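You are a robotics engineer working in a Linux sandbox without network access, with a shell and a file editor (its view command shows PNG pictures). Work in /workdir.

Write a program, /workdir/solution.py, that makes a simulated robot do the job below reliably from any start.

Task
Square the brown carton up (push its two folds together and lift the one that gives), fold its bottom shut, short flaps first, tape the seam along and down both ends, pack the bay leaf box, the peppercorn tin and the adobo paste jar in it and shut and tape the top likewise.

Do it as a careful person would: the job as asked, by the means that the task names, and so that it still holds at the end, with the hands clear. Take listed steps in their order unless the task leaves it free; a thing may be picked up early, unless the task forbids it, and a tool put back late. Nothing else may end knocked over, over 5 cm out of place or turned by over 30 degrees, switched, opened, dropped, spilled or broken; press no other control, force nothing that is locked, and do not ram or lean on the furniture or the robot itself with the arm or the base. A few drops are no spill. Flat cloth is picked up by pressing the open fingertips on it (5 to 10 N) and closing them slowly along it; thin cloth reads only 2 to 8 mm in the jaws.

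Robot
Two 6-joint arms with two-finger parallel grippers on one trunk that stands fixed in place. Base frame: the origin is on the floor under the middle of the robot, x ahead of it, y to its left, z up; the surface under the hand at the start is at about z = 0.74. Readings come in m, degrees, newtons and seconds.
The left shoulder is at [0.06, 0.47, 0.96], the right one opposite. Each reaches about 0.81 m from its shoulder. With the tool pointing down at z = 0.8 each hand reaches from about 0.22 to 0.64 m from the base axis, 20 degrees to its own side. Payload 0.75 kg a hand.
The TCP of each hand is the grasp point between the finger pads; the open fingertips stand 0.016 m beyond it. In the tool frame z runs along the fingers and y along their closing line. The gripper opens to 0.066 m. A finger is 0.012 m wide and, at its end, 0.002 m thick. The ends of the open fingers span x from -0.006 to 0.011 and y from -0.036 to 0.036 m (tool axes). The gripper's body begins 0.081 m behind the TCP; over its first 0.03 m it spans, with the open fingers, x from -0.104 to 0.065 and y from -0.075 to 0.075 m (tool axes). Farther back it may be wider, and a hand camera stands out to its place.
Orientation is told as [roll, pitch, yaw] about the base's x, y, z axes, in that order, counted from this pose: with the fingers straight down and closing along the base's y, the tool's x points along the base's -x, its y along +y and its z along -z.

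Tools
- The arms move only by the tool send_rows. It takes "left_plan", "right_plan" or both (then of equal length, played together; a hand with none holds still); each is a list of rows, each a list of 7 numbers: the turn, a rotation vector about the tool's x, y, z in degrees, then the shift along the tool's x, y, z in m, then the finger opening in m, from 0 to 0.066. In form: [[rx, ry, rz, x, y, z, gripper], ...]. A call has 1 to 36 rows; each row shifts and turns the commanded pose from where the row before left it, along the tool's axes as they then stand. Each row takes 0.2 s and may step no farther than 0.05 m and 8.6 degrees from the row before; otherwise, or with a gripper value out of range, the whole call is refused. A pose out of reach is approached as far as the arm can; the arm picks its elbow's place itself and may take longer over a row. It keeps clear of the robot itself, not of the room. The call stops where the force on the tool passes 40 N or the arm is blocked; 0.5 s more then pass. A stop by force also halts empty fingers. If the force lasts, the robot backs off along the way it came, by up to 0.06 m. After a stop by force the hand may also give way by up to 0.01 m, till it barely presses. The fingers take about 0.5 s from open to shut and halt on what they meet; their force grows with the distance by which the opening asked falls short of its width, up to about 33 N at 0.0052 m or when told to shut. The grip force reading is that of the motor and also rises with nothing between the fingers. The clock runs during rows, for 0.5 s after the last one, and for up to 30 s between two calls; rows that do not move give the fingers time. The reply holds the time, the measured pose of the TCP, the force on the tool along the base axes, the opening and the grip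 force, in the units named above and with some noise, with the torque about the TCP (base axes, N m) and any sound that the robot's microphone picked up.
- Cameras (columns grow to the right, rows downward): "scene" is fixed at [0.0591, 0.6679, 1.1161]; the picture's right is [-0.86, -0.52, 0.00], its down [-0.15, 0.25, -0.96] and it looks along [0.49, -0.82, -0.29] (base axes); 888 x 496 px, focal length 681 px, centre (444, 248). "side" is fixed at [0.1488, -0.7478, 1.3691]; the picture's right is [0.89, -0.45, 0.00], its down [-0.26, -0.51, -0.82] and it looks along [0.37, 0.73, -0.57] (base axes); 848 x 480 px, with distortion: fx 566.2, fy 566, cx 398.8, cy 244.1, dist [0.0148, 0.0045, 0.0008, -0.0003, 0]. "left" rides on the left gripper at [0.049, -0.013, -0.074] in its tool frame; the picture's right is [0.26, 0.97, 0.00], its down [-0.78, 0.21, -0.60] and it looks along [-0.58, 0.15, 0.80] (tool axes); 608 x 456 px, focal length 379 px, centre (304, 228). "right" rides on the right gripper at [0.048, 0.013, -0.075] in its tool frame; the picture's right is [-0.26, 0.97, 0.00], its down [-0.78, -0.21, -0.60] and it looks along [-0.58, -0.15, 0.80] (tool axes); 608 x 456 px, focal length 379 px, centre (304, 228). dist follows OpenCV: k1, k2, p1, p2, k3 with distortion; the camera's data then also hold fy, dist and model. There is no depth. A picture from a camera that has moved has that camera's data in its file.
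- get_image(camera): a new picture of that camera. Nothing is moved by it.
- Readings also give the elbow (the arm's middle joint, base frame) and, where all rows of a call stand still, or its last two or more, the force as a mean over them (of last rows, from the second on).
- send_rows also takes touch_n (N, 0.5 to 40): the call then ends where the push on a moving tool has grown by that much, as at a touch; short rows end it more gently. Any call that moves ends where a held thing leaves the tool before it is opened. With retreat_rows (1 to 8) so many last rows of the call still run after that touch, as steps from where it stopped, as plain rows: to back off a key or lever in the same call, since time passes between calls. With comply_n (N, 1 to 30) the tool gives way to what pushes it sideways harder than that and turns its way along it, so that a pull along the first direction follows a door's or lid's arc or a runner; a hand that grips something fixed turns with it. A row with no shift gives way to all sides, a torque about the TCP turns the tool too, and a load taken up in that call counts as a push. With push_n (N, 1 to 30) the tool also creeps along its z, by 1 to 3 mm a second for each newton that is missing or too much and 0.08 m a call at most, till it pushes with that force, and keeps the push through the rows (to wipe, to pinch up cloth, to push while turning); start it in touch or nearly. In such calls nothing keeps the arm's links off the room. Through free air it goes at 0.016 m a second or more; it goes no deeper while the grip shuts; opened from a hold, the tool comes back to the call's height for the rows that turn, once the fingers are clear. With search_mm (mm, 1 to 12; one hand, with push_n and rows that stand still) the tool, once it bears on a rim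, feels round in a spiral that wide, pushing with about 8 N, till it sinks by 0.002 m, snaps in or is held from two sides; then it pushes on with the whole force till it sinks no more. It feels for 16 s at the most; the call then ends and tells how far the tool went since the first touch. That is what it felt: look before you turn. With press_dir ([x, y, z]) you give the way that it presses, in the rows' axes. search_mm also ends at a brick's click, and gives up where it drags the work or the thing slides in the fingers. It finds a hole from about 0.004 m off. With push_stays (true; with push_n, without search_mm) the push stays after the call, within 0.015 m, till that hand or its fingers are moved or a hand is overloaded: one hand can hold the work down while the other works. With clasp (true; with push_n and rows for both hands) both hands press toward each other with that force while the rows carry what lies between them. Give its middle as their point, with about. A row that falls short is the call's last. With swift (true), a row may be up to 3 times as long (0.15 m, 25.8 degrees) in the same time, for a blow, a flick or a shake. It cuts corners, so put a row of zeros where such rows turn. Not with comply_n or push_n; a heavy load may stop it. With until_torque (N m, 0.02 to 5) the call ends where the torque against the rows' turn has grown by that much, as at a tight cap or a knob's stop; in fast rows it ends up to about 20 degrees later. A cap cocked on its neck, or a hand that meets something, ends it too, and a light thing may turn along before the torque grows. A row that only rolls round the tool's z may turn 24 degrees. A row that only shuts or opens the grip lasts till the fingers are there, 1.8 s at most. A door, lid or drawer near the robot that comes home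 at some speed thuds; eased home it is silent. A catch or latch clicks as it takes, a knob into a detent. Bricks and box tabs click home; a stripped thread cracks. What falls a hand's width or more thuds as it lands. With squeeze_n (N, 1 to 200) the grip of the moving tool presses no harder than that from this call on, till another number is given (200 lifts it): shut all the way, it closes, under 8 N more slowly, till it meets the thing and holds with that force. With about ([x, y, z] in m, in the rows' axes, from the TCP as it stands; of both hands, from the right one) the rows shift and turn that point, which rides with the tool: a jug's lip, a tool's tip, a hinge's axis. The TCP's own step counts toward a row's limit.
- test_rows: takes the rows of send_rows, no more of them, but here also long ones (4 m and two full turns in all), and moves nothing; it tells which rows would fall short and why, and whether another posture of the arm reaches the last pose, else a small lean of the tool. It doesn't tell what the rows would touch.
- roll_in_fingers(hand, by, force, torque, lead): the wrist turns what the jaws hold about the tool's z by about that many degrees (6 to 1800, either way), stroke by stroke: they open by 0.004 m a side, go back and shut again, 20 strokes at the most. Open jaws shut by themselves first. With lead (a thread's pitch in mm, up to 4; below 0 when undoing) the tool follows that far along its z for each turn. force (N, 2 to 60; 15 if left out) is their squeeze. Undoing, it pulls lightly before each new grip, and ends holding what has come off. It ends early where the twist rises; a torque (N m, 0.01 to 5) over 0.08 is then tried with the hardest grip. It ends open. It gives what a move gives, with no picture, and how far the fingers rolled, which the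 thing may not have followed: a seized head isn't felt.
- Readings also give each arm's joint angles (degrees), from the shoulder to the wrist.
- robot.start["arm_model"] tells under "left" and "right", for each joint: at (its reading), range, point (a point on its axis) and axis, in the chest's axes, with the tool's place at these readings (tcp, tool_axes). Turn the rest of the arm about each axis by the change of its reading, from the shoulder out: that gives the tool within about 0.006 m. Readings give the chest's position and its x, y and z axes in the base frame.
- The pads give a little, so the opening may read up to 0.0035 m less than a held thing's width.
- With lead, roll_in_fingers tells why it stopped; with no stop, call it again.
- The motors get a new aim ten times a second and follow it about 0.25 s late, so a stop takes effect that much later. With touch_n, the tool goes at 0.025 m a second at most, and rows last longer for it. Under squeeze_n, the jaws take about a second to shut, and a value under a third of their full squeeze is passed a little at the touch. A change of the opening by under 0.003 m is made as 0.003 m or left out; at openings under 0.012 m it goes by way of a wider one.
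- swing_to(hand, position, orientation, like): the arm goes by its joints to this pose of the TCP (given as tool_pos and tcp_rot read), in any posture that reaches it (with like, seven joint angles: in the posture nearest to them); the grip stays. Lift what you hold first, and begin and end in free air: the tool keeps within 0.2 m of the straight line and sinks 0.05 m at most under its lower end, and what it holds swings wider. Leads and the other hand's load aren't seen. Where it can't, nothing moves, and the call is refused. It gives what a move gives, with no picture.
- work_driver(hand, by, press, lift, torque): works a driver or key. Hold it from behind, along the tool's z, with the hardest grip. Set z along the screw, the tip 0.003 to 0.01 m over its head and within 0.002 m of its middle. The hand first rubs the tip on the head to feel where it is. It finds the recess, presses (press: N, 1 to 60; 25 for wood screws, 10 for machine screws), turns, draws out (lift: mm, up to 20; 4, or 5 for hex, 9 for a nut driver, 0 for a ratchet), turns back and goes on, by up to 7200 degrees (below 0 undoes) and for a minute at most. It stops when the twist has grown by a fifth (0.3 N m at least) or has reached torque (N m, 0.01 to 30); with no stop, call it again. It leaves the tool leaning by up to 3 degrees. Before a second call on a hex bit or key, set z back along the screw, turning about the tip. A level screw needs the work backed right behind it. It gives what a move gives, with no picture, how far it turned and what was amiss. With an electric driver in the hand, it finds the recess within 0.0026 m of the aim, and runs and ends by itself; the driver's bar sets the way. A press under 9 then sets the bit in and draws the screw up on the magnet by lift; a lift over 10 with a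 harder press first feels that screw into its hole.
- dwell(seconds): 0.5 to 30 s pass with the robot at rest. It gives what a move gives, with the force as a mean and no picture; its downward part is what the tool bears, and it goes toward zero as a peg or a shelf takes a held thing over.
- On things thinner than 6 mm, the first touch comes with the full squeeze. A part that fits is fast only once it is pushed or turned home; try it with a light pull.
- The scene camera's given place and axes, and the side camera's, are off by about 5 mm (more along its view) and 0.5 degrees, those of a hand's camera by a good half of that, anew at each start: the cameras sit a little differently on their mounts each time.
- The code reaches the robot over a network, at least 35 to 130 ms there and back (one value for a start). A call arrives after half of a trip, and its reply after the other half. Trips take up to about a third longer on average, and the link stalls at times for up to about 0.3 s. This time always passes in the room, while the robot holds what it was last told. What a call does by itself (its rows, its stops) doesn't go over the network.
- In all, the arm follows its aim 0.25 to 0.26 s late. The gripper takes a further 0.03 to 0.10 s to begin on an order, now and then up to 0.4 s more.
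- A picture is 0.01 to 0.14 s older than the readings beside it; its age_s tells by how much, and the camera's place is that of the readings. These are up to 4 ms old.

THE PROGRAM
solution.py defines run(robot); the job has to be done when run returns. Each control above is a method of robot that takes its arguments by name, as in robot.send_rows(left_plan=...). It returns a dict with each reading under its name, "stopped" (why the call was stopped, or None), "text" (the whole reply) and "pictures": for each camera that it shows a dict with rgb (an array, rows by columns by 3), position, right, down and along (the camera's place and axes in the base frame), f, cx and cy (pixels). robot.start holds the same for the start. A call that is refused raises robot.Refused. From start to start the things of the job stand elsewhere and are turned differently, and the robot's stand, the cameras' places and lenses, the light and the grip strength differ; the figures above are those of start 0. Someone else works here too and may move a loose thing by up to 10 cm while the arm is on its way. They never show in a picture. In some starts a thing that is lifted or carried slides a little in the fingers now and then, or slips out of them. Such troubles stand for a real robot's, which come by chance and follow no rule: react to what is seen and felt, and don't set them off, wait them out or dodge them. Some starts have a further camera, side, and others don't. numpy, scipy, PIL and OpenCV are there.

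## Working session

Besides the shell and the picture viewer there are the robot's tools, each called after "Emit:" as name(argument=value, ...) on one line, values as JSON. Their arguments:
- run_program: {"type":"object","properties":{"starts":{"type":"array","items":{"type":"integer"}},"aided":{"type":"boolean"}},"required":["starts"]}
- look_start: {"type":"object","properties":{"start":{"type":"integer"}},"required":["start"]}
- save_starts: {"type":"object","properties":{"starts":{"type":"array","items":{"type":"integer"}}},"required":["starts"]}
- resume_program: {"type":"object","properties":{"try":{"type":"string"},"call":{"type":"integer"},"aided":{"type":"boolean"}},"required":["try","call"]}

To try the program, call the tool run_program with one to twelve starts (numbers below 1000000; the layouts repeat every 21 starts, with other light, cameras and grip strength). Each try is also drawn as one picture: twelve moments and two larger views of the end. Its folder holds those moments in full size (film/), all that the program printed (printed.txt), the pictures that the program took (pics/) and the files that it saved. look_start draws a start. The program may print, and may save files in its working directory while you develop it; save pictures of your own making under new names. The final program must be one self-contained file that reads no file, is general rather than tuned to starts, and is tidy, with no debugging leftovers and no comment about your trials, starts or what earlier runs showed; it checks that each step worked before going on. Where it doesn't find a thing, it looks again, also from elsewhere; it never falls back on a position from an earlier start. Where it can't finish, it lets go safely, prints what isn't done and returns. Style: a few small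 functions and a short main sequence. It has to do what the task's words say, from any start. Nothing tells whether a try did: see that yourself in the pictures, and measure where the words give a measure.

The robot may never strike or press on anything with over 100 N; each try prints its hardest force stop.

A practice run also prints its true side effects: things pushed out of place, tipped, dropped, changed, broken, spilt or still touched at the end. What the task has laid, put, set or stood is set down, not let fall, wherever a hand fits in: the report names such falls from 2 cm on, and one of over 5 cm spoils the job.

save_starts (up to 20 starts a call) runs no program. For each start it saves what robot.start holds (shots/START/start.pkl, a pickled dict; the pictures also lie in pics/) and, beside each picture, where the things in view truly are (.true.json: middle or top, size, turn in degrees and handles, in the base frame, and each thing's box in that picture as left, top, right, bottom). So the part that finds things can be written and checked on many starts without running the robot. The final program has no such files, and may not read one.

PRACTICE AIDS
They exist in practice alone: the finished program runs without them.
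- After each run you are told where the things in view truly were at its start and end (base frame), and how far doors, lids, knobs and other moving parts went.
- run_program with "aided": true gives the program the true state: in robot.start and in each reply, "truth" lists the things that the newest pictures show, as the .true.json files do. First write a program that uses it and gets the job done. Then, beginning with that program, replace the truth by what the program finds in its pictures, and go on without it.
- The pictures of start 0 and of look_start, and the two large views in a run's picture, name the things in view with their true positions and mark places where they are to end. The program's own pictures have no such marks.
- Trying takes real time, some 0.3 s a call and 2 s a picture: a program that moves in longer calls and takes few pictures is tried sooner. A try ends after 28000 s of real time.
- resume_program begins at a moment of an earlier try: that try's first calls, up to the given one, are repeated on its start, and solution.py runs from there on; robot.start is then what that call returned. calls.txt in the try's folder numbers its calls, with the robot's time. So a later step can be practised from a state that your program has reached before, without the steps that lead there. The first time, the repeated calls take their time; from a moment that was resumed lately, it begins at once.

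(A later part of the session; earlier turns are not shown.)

```bash
cd /workdir; ls; wc -l src/*.py dev/h2.py; cat mk.sh; cat dev/h2.py
```

```text
calib1.pkl
dev
dry
last
lg
mk.sh
old
pics
runs
shots
solution.py
src
start0
tm
tools
view
  196 src/a_geo.py
  224 src/b_arm.py
  279 src/c_see.py
   42 src/d_survey.py
  133 src/d_things.py
  144 src/e_carton.py
  139 src/f_flaps.py
   98 src/g_tape.py
  138 src/h_plan.py
  125 src/i_pack.py
  218 src/k_job.py
   90 dev/h2.py
 1826 total
#!/bin/sh
# mk.sh [RESUME_RUN RESUME_NAME] with STOP from the environment
cd /workdir; { cat src/[a-x]_*.py dev/h2.py; if [ -n "$1" ]; then echo "RESUME = ('$1', '$2')"; else echo "RESUME = None"; fi; echo "STOP = '$STOP'"; } > solution.py; python3 -c "import ast;ast.parse(open('solution.py').read())"
import os, pickle, time, traceback, io
np.set_printoptions(precision=3, suppress=True, linewidth=170)
DRY = False
FITS = []
LOG = open('log.txt', 'w')
def say(*a, **k): print(*a, **k, file=LOG, flush=True)
class Spy:
    def __init__(s, robot, first=0):
        s.robot = robot; s.start = robot.start; s.Refused = robot.Refused; s.n = first; s.log = []; s.truth = {}; s.rig = None; s.rep = robot.start; s.note('start', {}, robot.start)
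    def note(s, name, kw, rep):
        for t in rep.get('truth', []):
            n = t['name'].replace('brown carton ', ''); old = s.truth.get(n)
            if old and 'centre' in t and n in ('bay leaf box', 'peppercorn tin', 'adobo paste jar', 'pink tray', 'leaflet', 'red tape gun', 'brown carton'):
                far = all(np.linalg.norm(V(*r[h + '_tool_pos']) - c) > (0.13 if 'tin' in n or 'jar' in n or 'bay' in n else 0.22) for r in (rep, s.rep) if 'left_tool_pos' in r for h in ('left', 'right') for c in (V(*t['centre']), V(*old['centre'])))
                if (far or n in ('pink tray', 'leaflet')) and np.linalg.norm(V(*t['centre']) - old['centre']) > 0.006: say('    MOVED', n, old['centre'], t['centre'], old['yaw'], t['yaw'], t['tilt'], 'calls', old['call'], s.n)
            s.truth[n] = dict(t, call=s.n)
        if 'left_tool_pos' in rep: s.rep = rep
        arms = {a.side: pickle.loads(pickle.dumps(a.__dict__)) for a in (s.rig.left, s.rig.right)} if s.rig else None
        s.log.append(dict(call=s.n, name=name, kw={k: v for k, v in kw.items() if 'plan' not in k}, arms=arms,
                          rep={k: ({c: {a: b for a, b in p.items() if a != 'rgb'} for c, p in v.items()} if k == 'pictures' else v) for k, v in rep.items()}))
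        if name not in ('start', 'get_image'):
            for line in rep['text'].split('\n'):
                if line.strip() and not line.startswith(('t:', 'left_', 'right_', 'chest', 'left joints', 'right joints', 'truth', 'stops so far')): say('    call', s.n, line[:230])
    def __getattr__(s, name):
        def call(**kw):
            rep = getattr(s.robot, name)(**kw); s.n += 1; s.note(name, kw, rep); return rep
        return call
NAMES = {'tray': 'pink tray', 'tape gun': 'red tape gun', 'flat carton': 'brown carton'}
def told(kind, site, text):
    T = SPY.truth; out = ['      saw', kind.name, site.place[:2], '%.1f' % site.yaw]
    if kind is BOX and 'left wall' in T and 'right wall' in T:
        a, b = V(*T['left wall']['centre']), V(*T['right wall']['centre']); t = dict(centre=(a + b) / 2, yaw=bearing(b - a), call=min(T['left wall']['call'], T['right wall']['call']))
        text += ' w %.1f' % T['left wall']['now'] + ' | ' + ' | '.join(FITS); FITS.clear()
    else: t = T.get(NAMES.get(kind.name, kind.name))
    if t:
        c = V(*t['centre']) + (heading(t['yaw']) * 0.075 if kind is FLAT else 0)
        out += ['err', ((site.place - c)[:2] * 1000).round().astype(int), '%.1f' % ((site.yaw - t['yaw'] + 90) % 180 - 90) if kind.period else '', 'old' if t['call'] < SPY.n - 4 else '']
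    say(*out, text)
def show(tag='', thing=None):
    T = SPY.truth; g = lambda n: T.get(n, {}).get('now'); c = T.get('brown carton', {}); r = SPY.rig
    f = lambda v: '/'.join('-' if x is None else f'{x:.0f}' for x in v)
    out = [f"[{SPY.n}] {tag} t={SPY.rep['t']:.0f}"] + [f"{a.side[0]}:e{f((a.at[0] - a.goal[0]) * 1000)} F{f(a.force)} o{a.opening * 1000:.0f}" + (f' J{f(np.degrees(a.reading - a.target))}' if np.abs(a.reading - a.target).max() > 0.1 else '') for a in (r.left, r.right)]
    if T: out += ['w', g('left wall'), 'b', f([g(n + ' bottom flap') for n in ('left', 'right', 'front', 'back')]), 't', f([g(n + ' top flap') for n in ('left', 'right', 'front', 'back')]), f(V(*c.get('centre', (0, 0, 0))) * 1000), f([c.get('yaw'), c.get('tilt')])]
    t = T.get('red tape gun' if thing == 1 else thing.name) if thing else None
    if t:
        arm = min(r.arms, key=lambda a: np.linalg.norm(a.at[0] - t['centre'])); p, R = arm.at
        out += ['|', f(V(*t['centre']) * 1000), f([t['yaw'], t['tilt']]), 'in hand', f(R.T @ (V(*t['centre']) - p) * 1000), 'old' if t['call'] != SPY.n else '']
    say(*out)
def pack_state(x):
    if isinstance(x, Site): return ('@site', x.place, x.yaw)
    if isinstance(x, Room): return ('@room', x.front, x.back, {n: pack_state(s) for n, (k, s) in x.things.items()})
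    if isinstance(x, Carton): return ('@carton', pack_state(x.site), *x[1:])
    if isinstance(x, Kind): return ('@kind', x.name)
    if isinstance(x, list): return [pack_state(v) for v in x]
    if isinstance(x, dict): return {k: pack_state(v) for k, v in x.items() if k not in ('rig', 'views')}
    return x
def unpack_state(x):
    if isinstance(x, tuple) and x and isinstance(x[0], str) and x[0] == '@site': return Site(*x[1:])
    if isinstance(x, tuple) and x and isinstance(x[0], str) and x[0] == '@room':
        r = Room(*x[1:3]); [r.note(k, unpack_state(x[3][k.name])) for k in (BAY, TIN, JAR, TRAY, GUN, BOX) if k.name in x[3]]; return r
    if isinstance(x, tuple) and x and isinstance(x[0], str) and x[0] == '@carton': return Carton(unpack_state(x[1]), *x[2:])
    if isinstance(x, tuple) and x and isinstance(x[0], str) and x[0] == '@kind': return next(k for k in (BAY, TIN, JAR) if k.name == x[1])
    if isinstance(x, list): return [unpack_state(v) for v in x]
    if isinstance(x, dict): return {k: unpack_state(v) for k, v in x.items()}
    return x
def checkpoint(name, job):
    r = SPY.rig
    r.wait(0.5) if SPY.log[-1]['name'] == 'get_image' else None
    pickle.dump(dict(call=SPY.n, arms={a.side: a.__dict__ for a in r.arms}, truth=SPY.truth, state=pack_state(job.__dict__)), open(f'ck_{name}.pkl', 'wb'))
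    say('CHECKPOINT', name, SPY.n)
def steps_of(job):
    face = lambda p: [(p + 'tape1', job.tape_end), (p + 'spin', job.turn_round), (p + 'tape2', lambda: job.tape_end(p == 't_'))]
    return [('survey', job.survey), ('plan', job.make_room), ('square', job.square_up), ('upend', lambda: job.turn_over(UPEND)), *face('b_'),
            ('back', lambda: job.turn_over(LAY_BACK)), ('stand', lambda: job.turn_over(STAND_UP)), *[(f'pack{i}', job.pack_one) for i in (1, 2, 3)], *face('t_')]
def run(robot):
    global SPY
    here = os.getcwd().split('start')[-1]
    ck = pickle.load(open(f'/workdir/runs/{RESUME[0]}_start{here}/ck_{RESUME[1]}.pkl', 'rb')) if RESUME else None
    SPY = Spy(robot, ck['call'] if ck else 0); rig = SPY.rig = Rig(SPY); job = SPY.job = Job(rig)
    if ck:
        SPY.truth = {**ck['truth'], **SPY.truth}; job.__dict__.update(unpack_state(ck['state']))
        for a in rig.arms: a.__dict__.update(ck['arms'][a.side])
    todo = steps_of(job)
    names = [n for n, _ in todo]
    try:
        for name, step in todo[names.index(RESUME[1]) + 1 if RESUME else 0:]:
            job.insist(step); checkpoint(name, job)
            if name == STOP: break
    except Exception: say('FAILED', *[l for l in traceback.format_exc().split('\n') if 'File' in l or 'Error' in l or 'Trouble' in l][-6:], sep='\n')
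    finally: pickle.dump(SPY.log, open('log.pkl', 'wb'))
```

```bash
cd /workdir; cat src/k_job.py
```

```text
# ---------------------------------------------------------------- the job

class Job:
    """The steps of the job. Each sees what came of it, and can be begun again after trouble."""

    def __init__(self, rig):
        self.rig = rig
        self.guesses = []               # what the carton may be like, the likeliest first
        self.in_hand = None             # the arm that holds something, and how to put that back
        self.waiting = [BAY, TIN, JAR]

    def survey(self):
        rig = self.rig
        flat, views = calibrate(rig)
        foot = flat.points(FLAT_RIM)[:, 0]
        room = self.room = Room(min(0.29, foot.min()), foot.max() + 0.02)
        if room.back < 0.57:
            behind = V(room.back, HOME.place[1], TABLE)
            room.back = max(room.back, bare_depth(view_from(rig, rig.right, behind + V(-0.17, 0, 0.42), behind), behind))
        say('    front %.3f back %.3f (%.3f)' % (room.front, room.back, foot.max() + 0.02))
        for arm, kind, side in ((rig.right, GUN, V(0.45, -0.57, TABLE)), (rig.left, TRAY, V(0.48, 0.15, TABLE))):
            room.note(kind, look_for(rig, arm, kind, find(views, kind, side, 0.3) or Site(side, 0)))
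        for kind in self.waiting:
            room.note(kind, look_for(rig, rig.left, kind, find(views, kind, room.site(TRAY).place, 0.15) or room.site(TRAY)))
        park(rig, rig.left)
        self.gun_home, self.carton = room.site(GUN), Carton(flat, 'lying', STANDING, True, 88)

    def make_room(self):
        """Chooses where to work, and moves the gun aside if it is in the way there."""
        room = self.room
        self.squaring = squaring_site(room, self.carton.site)
        self.closing = {'inverted': closing_site(room, 'inverted', [GUN]),
                        'upright': closing_site(room, 'upright', [GUN, *self.waiting])}
        self.landing = {'inverted': landing_site(room, UPEND, self.closing['inverted'], 0), 'lying': lying_site(room),
                        'upright': landing_site(room, STAND_UP, self.closing['upright'], 0.07)}
        clasps = [(self.squaring, UPEND, False), (self.landing['inverted'], UPEND, True),
                  (self.landing['lying'], STAND_UP, False), (self.landing['upright'], STAND_UP, True)]
        self.parking = parking_site(room, self.gun_home, self.squaring, clasps)
        if not parking_site(room, room.site(GUN), self.squaring, clasps[:2]).near(room.site(GUN), 0.012, 5):
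            self.fetch_gun()
            self.lay_gun(self.parking)

    def fetch_gun(self):
        gun = self.room.note(GUN, look_for(self.rig, self.rig.right, GUN, self.room.site(GUN)))
        self.in_hand = self.rig.right, lambda: self.lay_gun(gun)
        take_gun(self.rig, gun)

    def lay_gun(self, site):
        lay_gun_down(self.rig, self.room.note(GUN, site))
        self.in_hand = None

    def see(self, arms=None):
        """Finds the carton again, and which of the guesses about it is right."""
        for _ in range(3):
            self.views = carton_views(self.rig, arms or self.rig.arms, self.guesses[0])
            fits = [fit_carton(self.views, guess) for guess in self.guesses]
            _, share, self.carton = max(fits, key=lambda fit: fit[0])
            told(BOX, self.carton.site, '')
            if share > 0.4 and self.carton.site.near(self.guesses[0].site, 0.05, 360):
                self.guesses = [self.carton]
                return self.carton
            self.guesses = [guess.but(site=Site(self.carton.site.place, guess.site.yaw)) for guess in self.guesses]
        raise Trouble('the carton is not seen as it should be')

    def expect(self, **changes):
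        """Notes what a move should make of the carton, beside what it was before."""
        self.guesses = [self.carton.but(**changes), self.carton]

    def bring(self, goal, distance=0.015, degrees=6):
        for _ in range(4):
            before = self.carton
            if before.site.near(goal, distance, degrees):
                return
            self.expect(site=goal)
            steer(self.rig, before.rim.moved(z=-0.025), self.guesses[0].rim.moved(z=-0.025))
            self.see()
        raise Trouble('the carton could not be moved to its place')

    def place_flat(self):
        for tries in range(4):
            flat = look_for(self.rig, self.rig.right, FLAT, self.carton.site.moved(u=0.075)).moved(u=-0.075)
            self.carton = self.carton.but(site=flat, skew=90)
            if flat.near(self.squaring, 0.008 + 0.004 * tries, 3 + tries):
                return
            self.expect(site=self.squaring)
            slide(self.rig, flat, self.squaring, 0.075, 0.009, 12)
            self.carton = self.guesses[0]
        raise Trouble('the flat carton could not be moved to its place')

    def square_up(self):
        last = 138
        for _ in range(4):
            if self.carton.skew > 80:
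                self.place_flat()
            self.guesses = [self.carton.but(skew=skew) for skew in (0, 40, 80)]
            square(self.rig, self.carton.site, min(84, 90 - self.carton.skew), last)
            if self.see().skew < 5:
                return
            last += 5 * (self.carton.skew < 20)
        raise Trouble('the carton does not stay square')

    def turn_over(self, how):
        before = self.carton
        if before.lie == how.before:
            self.expect(site=self.landing[how.after], lie=how.after, flaps=STANDING, open_below=how is UPEND,
                        skew=before.skew * (how is UPEND))
            tumble(self.rig, before.site, self.landing[how.after], how)
            self.see()
        if self.carton.lie != how.after:
            raise Trouble('the carton did not turn over')

    def shut(self):
        """Folds the upper flaps, and leaves the left hand holding the long ones down."""
        rig = self.rig
        self.bring(self.closing[self.carton.lie])
        for before, after, fold in ((STANDING, SHORT_IN, fold_short_flaps), (SHORT_IN, NEAR_IN, fold_near_flap)):
            if self.carton.flaps == before:
                self.expect(flaps=after)
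                fold(rig, self.carton.rim)
                if self.see().flaps != after:
                    raise Trouble('a flap did not stay folded')
        before = self.carton
        if before.flaps == SHUT:
            return take_hold(rig, before.rim)
        self.guesses = [before.but(flaps=flaps) for flaps in (SHUT, AJAR, NEAR_IN)]
        fold_long_flaps(rig, before.rim, 30 * (before.flaps == AJAR))
        if self.see([rig.right]).flaps != SHUT:
            raise Trouble('the long flaps are not shut')

    def tape_end(self, last=False):
        """Shuts the carton, and tapes the right half of its seam and the end wall below that."""
        rig = self.rig
        self.shut()
        rim = self.carton.rim
        self.guesses = [self.carton, self.carton.but(flaps=AJAR)]
        self.fetch_gun()
        tape_half(rig, rim)
        let_go(rig, rim)
        self.lay_gun(self.gun_home if last else self.parking)
        if self.see().flaps != SHUT:
            raise Trouble('the tape does not hold the flaps')
        say('    tape gaps', tape_gaps(self.views, self.carton.rim))

    def turn_round(self):
        lie = self.carton.lie
        middle = turning_site(self.room, MIDDLE[lie] + RIM - 0.025).place
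        for site in (Site(middle, -130), Site(middle, -220), self.closing[lie].moved(yaw=-180)):
            if self.carton.site.yaw > site.yaw - 8:
                self.bring(site, 0.02, 8)
        self.carton = self.carton.but(site=self.carton.site.moved(yaw=180))
        self.guesses = [self.carton]

    def next_to_pack(self):
        """The first thing that can be packed with ease, or else the easiest, and its route."""
        routes = []
        for kind in self.waiting:
            routes.append((*route(self.room, kind), kind))
            say('    route', kind.name, '%.1f' % routes[-1][0], routes[-1][1], routes[-1][2] and (routes[-1][2][0].place[:2], routes[-1][2][1]))
            if routes[-1][0] < 9:
                break
        cost, grasp, relay, kind = min(routes, key=lambda choice: choice[0])
        if cost > 200:
            raise Trouble(f'the {kind.name} is out of reach')
        return kind, grasp, relay

    def pack_one(self):
        rig, room = self.rig, self.room
        room.note(BOX, self.carton.site)
        for _ in range(4):
            kind, grasp, relay = self.next_to_pack()
            arm = getattr(rig, grasp.side)
            park(rig, rig.left if arm is rig.right else rig.right)
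            before = room.site(kind)
            item = room.note(kind, look_for(rig, arm, kind, before))
            if not item.near(before, 0.02, 360) or kind.period and abs(sind(item.yaw - before.yaw)) > 0.17:
                continue
            self.in_hand = arm, lambda: put_down(rig, arm, kind, item, grasp)
            pick(rig, arm, kind, item, grasp)
            if relay:
                put_down(rig, arm, kind, room.note(kind, relay[0]), relay[1])
                self.in_hand = None
                continue
            put_in(rig, kind, self.carton.site)
            self.in_hand = None
            self.waiting.remove(kind)
            del room.things[kind.name]
            view = view_from(rig, arm, self.carton.site.at(0, 0, 0.38), self.carton.site.place, 40)
            (rough := find([view], kind, self.carton.site.place, 0.13)) and refit([view], kind, rough)
            return self.see()
        raise Trouble(f'the {kind.name} could not be brought to the carton')

    def withdraw(self):
        """Lifts both hands clear, and puts back what one of them holds."""
        rig = self.rig
        rig.move(*[arm.line(*way_out(arm), step=0.015) for arm in rig.arms])
        for arm in rig.arms:
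            rig.anchor(arm)
        if self.in_hand:
            (arm, put_back), self.in_hand = self.in_hand, None
            if arm.grip == 0 and arm.opening > 0.012:
                put_back()
            arm.load, arm.lever = (0, NONE), NONE

    def insist(self, step, *details):
        """Tries a step till it works; after trouble, withdraws and looks at the carton first."""
        for tries in range(4):
            try:
                if tries:
                    self.withdraw()
                    if self.guesses:
                        self.see()
                return step(*details)
            except Trouble as error:
                trouble = error
                say('TROUBLE', error, '@', [f.name for f in traceback.extract_tb(error.__traceback__)][1:])
        raise trouble
```

```bash
cd /workdir; cat src/a_geo.py src/b_arm.py
```

```text
import itertools
import math
from collections import namedtuple

import cv2
import numpy as np
from scipy.ndimage import map_coordinates
from scipy.optimize import least_squares
from scipy.spatial.transform import Rotation

X, Y, Z = np.eye(3)
NONE = np.zeros(3)
TABLE = 0.74
OPEN = 0.066


class Trouble(Exception):
    """A step cannot be finished."""


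# ---------------------------------------------------------------- geometry

def V(*values):
    return np.array(values, float)


def unit(v):
    return np.asarray(v, float) / np.linalg.norm(v)


def spin(vector):
    """Rotation matrix of a rotation vector in radians."""
    return Rotation.from_rotvec(vector).as_matrix()


def turn(axis, degrees):
    return spin(unit(axis) * math.radians(degrees))


def rotvec(R):
    return Rotation.from_matrix(R).as_rotvec()


def angle_between(A, B):
    return math.degrees(math.acos(min(1, max(-1, (np.sum(A * B) - 1) / 2))))


def frame(z, x):
    """Axes whose z is given and whose x is as near to the given one as can be."""
    z = unit(z)
    x = unit(x - z * (x @ z))
    return np.column_stack([x, np.cross(z, x), z])


def rx(a):
    c, s = math.cos(a), math.sin(a)
    return np.array([[1, 0, 0], [0, c, -s], [0, s, c]])


def ry(a):
    c, s = math.cos(a), math.sin(a)
    return np.array([[c, 0, s], [0, 1, 0], [-s, 0, c]])


def rz(a):
    c, s = math.cos(a), math.sin(a)
    return np.array([[c, -s, 0], [s, c, 0], [0, 0, 1]])


def sind(degrees):
    return math.sin(math.radians(degrees))


def cosd(degrees):
    return math.cos(math.radians(degrees))


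def heading(azimuth):
    return V(cosd(azimuth), sind(azimuth), 0)


def bearing(vector):
    return math.degrees(math.atan2(vector[1], vector[0]))


def block(x, y, z):
    return np.array(list(itertools.product(x, y, z)))


def drum(x, y, radius, z):
    return np.array([V(x, y, height) + radius * heading(azimuth) for azimuth in range(0, 360, 15) for height in z])


class Site:
    """A level frame. On the carton, u runs along its length to the right and v away from the robot."""

    def __init__(self, place, yaw):
        self.place, self.yaw, self.axes = np.array(place, float), float(yaw), rz(math.radians(yaw))
        self.u, self.v = self.axes.T[:2]

    def at(self, u, v, z=0):
        return self.place + self.axes @ V(u, v, z)

    def moved(self, u=0, v=0, z=0, yaw=0):
        return Site(self.at(u, v, z), self.yaw + yaw)

    def points(self, local):
        return self.place + local @ self.axes.T

    def near(self, other, distance, degrees):
        return np.linalg.norm(self.place - other.place) < distance and abs(self.yaw - other.yaw) < degrees

    def toward(self, other, share):
        return Site(self.place + (other.place - self.place) * share, self.yaw + (other.yaw - self.yaw) * share)


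# ---------------------------------------------------------------- kinematics

DOWN = np.diag([-1.0, 1.0, -1.0])
SHOULDER = {'left': V(0.06, 0.47, 0.96), 'right': V(0.06, -0.47, 0.96)}
JOINT_SIGNS = {'left': V(-1, 1, 1, -1, 1, -1), 'right': V(1, 1, 1, 1, 1, 1)}
JOINT_MIN = np.radians([-172, -102, 4, -170, -102, -170])
JOINT_MAX = np.radians([172, 68, 175, 170, 123, 170])
STIFFNESS = V(80, 160, 280, 85, 250, 13)
UPPER_ARM, FOREARM, HAND = V(0.06, 0, 0.3), 0.3, 0.1997
FLANGE = np.array([[0, 0, 1.0], [0, 1, 0], [-1, 0, 0]])


def chain(side, q):
    """The tool's place and axes, and a point on each joint's axis with its direction."""
    R1 = rz(q[0])
    R3 = R1 @ ry(q[1] + q[2] - math.pi / 2)
    R4 = R3 @ rx(q[3])
    R6 = R4 @ ry(q[4]) @ rx(q[5])
    shoulder = SHOULDER[side]
    elbow = shoulder + R1 @ ry(q[1]) @ UPPER_ARM
    wrist = elbow + R3[:, 0] * FOREARM
    points = np.array([shoulder, shoulder, elbow, wrist, wrist, wrist])
    axes = np.array([Z, R1[:, 1], R1[:, 1], R3[:, 0], R4[:, 1], R6[:, 0]])
    return wrist + R6[:, 0] * HAND, R6 @ FLANGE, points, axes


def pointing(azimuth, tilt):
    """Tool axes: tilted from straight down toward an azimuth."""
    return rz(math.radians(azimuth)) @ ry(math.radians(-tilt)) @ DOWN


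def forward(side, q):
    return chain(side, q)[:2]


def jacobian(side, q):
    p, _, points, axes = chain(side, q)
    return np.vstack([np.cross(axes, p - points).T, axes.T])


def posture(side, p, R, near=None):
    """Joint angles for a pose, with the wrist bent the way nearest to near; None out of reach."""
    d = p - R[:, 2] * HAND - SHOULDER[side]
    span, upper = np.linalg.norm(d), np.linalg.norm(UPPER_ARM)
    if not 0.1 < span < upper + FOREARM - 0.004:
        return None
    crank = math.atan2(UPPER_ARM[0], UPPER_ARM[2])
    rise = math.acos((upper ** 2 + span ** 2 - FOREARM ** 2) / (2 * upper * span))
    bend = math.acos((span ** 2 - upper ** 2 - FOREARM ** 2) / (2 * upper * FOREARM))
    arm = [math.atan2(d[1], d[0]), math.atan2(math.hypot(d[0], d[1]), d[2]) - rise - crank, bend + crank]
    M = (rz(arm[0]) @ ry(arm[1] + arm[2] - math.pi / 2)).T @ R @ FLANGE.T
    ways = [V(*arm, math.atan2(s * M[1, 0], -s * M[2, 0]), s * math.acos(min(1, max(-1, M[0, 0]))),
              math.atan2(s * M[0, 1], s * M[0, 2])) for s in (1, -1)]
    return ways[0] if near is None else min(ways, key=lambda way: np.abs(way - near).sum())


def inverse(side, p, R, near=None):
    """Likewise, but None also beyond the joints' limits."""
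    q = posture(side, p, R, near)
    return q if q is not None and np.all(q > JOINT_MIN) and np.all(q < JOINT_MAX) else None


def refine(side, q, p, R):
    """Joint angles close to q that agree with a finely measured pose."""
    p0, R0 = forward(side, q)
    J = jacobian(side, q) * V(1, 1, 1, 0.1, 0.1, 0.1)[:, None]
    return q + np.linalg.solve(J.T @ J + 1e-4 * np.eye(6), J.T @ np.r_[p - p0, 0.1 * rotvec(R @ R0.T)])


def lag(side, q, way):
    """How far the soft joints stay behind their aim: sag under the links' weight, and friction."""
    _, R, points, axes = chain(side, q)
    load = np.zeros(6)
    for joint, centre, mass in ((1, points[1:3].mean(0), 0.8), (2, points[2:4].mean(0), 0.75),
                                (5, points[3] + 0.09 * R[:, 2], 0.7)):
        load[:joint + 1] += (axes * np.cross(centre - points, -9.81 * mass * Z)).sum(1)[:joint + 1]
    friction = V(0.1, 0.25 + 0.085 * abs(load[1]), 0.45, 0.33, 0.3, 0.25)
    return np.radians(V(0, 0.13, 0.1, 0.4, 0.35, 0) * load - way * friction)


# ---------------------------------------------------------------- arms

TIP = V(0.002, 0, 0.016)
EASY_WRIST = V(0, 0, 1.5, 0, 1.5, 0)


def with_tip(point, axes, grip=0, push=NONE, tip=TIP):
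    """The pose (place, axes, opening, push) that has a point of the fingers at a point of the room."""
    return point - axes @ tip, axes, grip, push


def raised(pose, height):
    return pose[0] + Z * height, pose[1], pose[2], NONE


def way_out(arm):
    """Poses that take a hand's push off, back it away a little and lift it as far as the arm reaches."""
    p, R = arm.at
    back = p - R[:, 2] * V(0.015, 0.015, 0)
    top = V(*back[:2], max(p[2] + 0.02, min(p[2] + 0.17, 1.05)))
    for _ in range(20):
        if np.linalg.norm(top - R[:, 2] * HAND - SHOULDER[arm.side]) > 0.57:
            top = top + 0.01 * unit((SHOULDER[arm.side] - top) * V(1, 1, 0))
    return [(point, R, arm.grip, NONE) for point in (back, top)]


class Arm:
    """One arm. Poses are true ones: the errors of the readings are allowed for."""

    def __init__(self, side, reply):
        self.side = side
        self.errors = np.zeros(12)      # joint offsets, then shift and turn of the camera on its mount
        self.grey = np.zeros(2)         # the tint that the table has in its camera
        self.way = np.zeros(6)          # the direction in which each joint last moved
        self.trim = np.zeros(6)         # how much each joint was measured to lag beyond the model
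        self.grip, self.push = OPEN, np.zeros(3)
        self.load = (0.0, np.zeros(3))  # mass in the hand, and its centre in the tool's frame
        self.lever = np.zeros(3)        # where the push acts, in the tool's frame
        self.read(reply)
        self.aim = (forward(side, self.reading)[0] + V(0.001, 0, 0.0055), DOWN)
        self.target = self.reading.copy()

    def read(self, reply):
        get = lambda name: np.array(reply[f'{self.side}_{name}'], float)
        q = np.radians(np.delete(get('joint angles'), 2)) * JOINT_SIGNS[self.side]
        R = Rotation.from_euler('xyz', get('tcp_rot'), degrees=True).as_matrix() @ DOWN
        self.reading = refine(self.side, q, get('tool_pos'), R)
        self.force, self.opening = get('wrist_force'), float(get('opening'))

    @property
    def at(self):
        return forward(self.side, self.reading + self.errors[:6])

    @property
    def goal(self):
        return forward(self.side, self.target + self.errors[:6])

    @property
    def pose(self):
        return (*self.goal, self.grip, self.push)

    def solve(self, p, R, near=None):
        q = inverse(self.side, p, R, self.target + self.errors[:6] if near is None else near)
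        if q is None:
            raise Trouble(f'the {self.side} hand cannot reach {np.round(p, 3)}')
        return q

    def strain(self):
        """How far the soft joints give under the hand's push and load."""
        weight, R = 9.81 * self.load[0] * Z, self.goal[1]
        wrench = np.r_[self.push + weight, np.cross(R @ self.load[1], weight) + np.cross(R @ self.lever, self.push)]
        return jacobian(self.side, self.target).T @ wrench / STIFFNESS

    def command(self):
        return forward(self.side, self.target - lag(self.side, self.target, self.way) - self.trim + self.strain())

    def row(self, p, R, grip, push):
        """The row that takes the commanded pose to where it must be for the hand to push so at p, R."""
        q = self.solve(p, R) - self.errors[:6]
        self.way = np.clip(self.way + (q - self.target) / math.radians(0.4), -1, 1)
        self.target, self.grip, self.push = q, grip, push
        (p, R), (p0, R0) = self.command(), self.aim
        twist, shift = np.degrees(rotvec(R0.T @ R)), R0.T @ (p - p0)
        twist *= min(1, 8.5 / (np.linalg.norm(twist) + 1e-9))
        shift *= min(1, 0.049 / (np.linalg.norm(shift) + 1e-9))
        self.aim = (p0 + R0 @ shift, R0 @ spin(np.radians(twist)))
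        return [float(value) for value in (*twist, *shift, grip)]

    def compliance(self):
        """How far the hand gives to a force, as a matrix."""
        J = jacobian(self.side, self.target)[:3]
        return J / STIFFNESS @ J.T

    def miss(self):
        return self.goal[0] - self.at[0]

    def halted(self):
        """After a stop the commanded pose is the measured one."""
        self.target, self.push = self.reading.copy(), np.zeros(3)
        self.trim[:] = 0
        self.aim = self.command()

    def line(self, *keys, step=0.03, after=None):
        """Poses along straight lines through keys (place, axes, opening, push); None keeps a value."""
        poses = list(after or [])
        for key in keys:
            p0, R0, _, f0 = last = poses[-1] if poses else self.pose
            p1, R1, grip, f1 = (old if new is None else new for new, old in zip((*key, None, None, None), last))
            twist = rotvec(R0.T @ R1)
            n = math.ceil(max(np.linalg.norm(p1 - p0) / step, angle_between(R0, R1) / 6.5,
                              np.linalg.norm(f1 - f0) / 4, 1) - 1e-6)
            poses += [(p0 + (p1 - p0) * t, R0 @ spin(twist * t), grip, f0 + (f1 - f0) * t)
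                      for t in np.arange(1, n + 1) / n]
        return poses

    def swing(self, p, R, grip, near):
        """Poses along an even move of the joints; where the wrist passes through straight, it moves alone."""
        first, last = self.target + self.errors[:6], self.solve(p, R, near)
        keys = [first, last]
        if first[4] * last[4] < 0:
            straight = first + (last - first) * first[4] / (first[4] - last[4])
            keys[1:1] = [straight + np.eye(6)[4] * np.clip(q[4], -0.23, 0.15) for q in (first, last)]
        poses = []
        for q0, q1 in zip(keys, keys[1:]):
            fine = [forward(self.side, q0 + (q1 - q0) * t) for t in np.linspace(0, 1, 21)]
            pace = max(max(np.linalg.norm(a[0] - b[0]) / 0.035, angle_between(a[1], b[1]) / 7)
                       for a, b in zip(fine, fine[1:]))
            n = max(1, math.ceil(pace * 20), math.ceil(np.abs(q1 - q0).max() / 0.2))
            poses += [(*forward(self.side, q0 + (q1 - q0) * i / n), grip, NONE) for i in range(1, n + 1)]
        return poses


class Rig:
    """Both arms and their cameras."""

    def __init__(self, robot):
        self.robot = robot
        self.arms = self.left, self.right = Arm('left', robot.start), Arm('right', robot.start)
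        self.heard = ''

    def move(self, left=None, right=None, **options):
        """Plays lists of poses."""
        paths = {arm: path for arm, path in ((self.left, left), (self.right, right)) if path}
        count = max(map(len, paths.values()))
        for first in range(0, count, 36):
            rows = range(first, min(count, first + 36))
            plans = {arm.side + '_plan': [arm.row(*path[min(i, len(path) - 1)]) for i in rows]
                     for arm, path in paths.items()}
            reply = self.robot.send_rows(**plans, **options)
            self.left.read(reply)
            self.right.read(reply)
            self.heard = reply.get('heard', '')
            if reply['stopped']:
                for arm in paths:
                    arm.halted()
                raise Trouble(reply['stopped'])

    def go(self, left, right, step=0.03):
        """Moves each hand that is given a pose there along a straight line."""
        self.move(*[pose and arm.line(pose, step=step) for arm, pose in zip(self.arms, (left, right))])

    def travel(self, left, right, near=(EASY_WRIST, EASY_WRIST)):
        """Swings each hand that is given a pose there through free air, and sees that it arrives."""
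        paths = [pose and arm.swing(*pose[:3], like) for arm, pose, like in zip(self.arms, (left, right), near)]
        self.move(*paths)
        for arm, path in zip(self.arms, paths):
            if path and (np.abs(arm.reading - arm.target).max() > 0.2 or np.linalg.norm(arm.miss()) > 0.02):
                say('    REPOSTURE', arm.side, np.degrees(arm.reading - arm.target).round())
                self.anchor(arm)

    def anchor(self, arm):
        """Gives an arm its commanded pose and posture outright, where rows only add to the last."""
        p, R = arm.command()
        try:
            reply = self.robot.swing_to(
                hand=arm.side, position=p.tolist(),
                orientation=Rotation.from_matrix(R @ DOWN).as_euler('xyz', degrees=True).tolist(),
                like=np.insert(np.degrees(arm.target * JOINT_SIGNS[arm.side]), 2, 0).tolist())
        except self.robot.Refused as refusal:
            raise Trouble(f'the {arm.side} arm cannot swing: {refusal}') from None
        arm.aim = p, R
        arm.read(reply)

    def follow(self, hands, angles, strength=1.15):
        """Bends a flap by the poses hands(angle, strength), and adapts the strength to how the flap keeps up."""
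        for angle in angles:
            pushes = [strong[3] - weak[3] for weak, strong in zip(hands(angle, 0), hands(angle, 1))]
            for _ in range(3):
                self.go(*hands(angle, strength), 0.007)
                behind = sum(push @ arm.miss() for arm, push in zip(self.arms, pushes))
                give = sum(push @ arm.compliance() @ push for arm, push in zip(self.arms, pushes))
                show(f'follow {angle} k{strength:.2f} lag{1000 * behind / np.linalg.norm(pushes, axis=1).max():.0f}')
                strength = np.clip(strength + np.clip(0.6 * behind / give, -0.25, 0.2), 0.5, 1.9)
                if behind < 0.007 * np.linalg.norm(pushes, axis=1).max():
                    break
        return strength

    def one(self, arm, path, **options):
        self.move(**{arm.side: path}, **options)

    def wait(self, seconds):
        reply = self.robot.dwell(seconds=seconds)
        for arm in self.arms:
            arm.read(reply)

    def settle(self, *arms, within=0.0015):
        """Corrects hands in free air till they are where they were sent."""
        for _ in range(3):
            again = {}
            for arm in arms:
                if np.linalg.norm(arm.miss()) > within:
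                    miss = arm.reading - arm.target
                    wrong = np.abs(miss) > np.radians([0.08, 0.08, 0.08, 0.3, 0.15, 0.6])
                    arm.trim += miss * wrong
                    arm.way[wrong] = -np.sign(miss[wrong])
                    again[arm.side] = [arm.pose]
            if not again:
                break
            self.move(**again)

    def look(self, arm):
        return View(arm, self.robot.get_image(camera=arm.side)['pictures'][arm.side])
```

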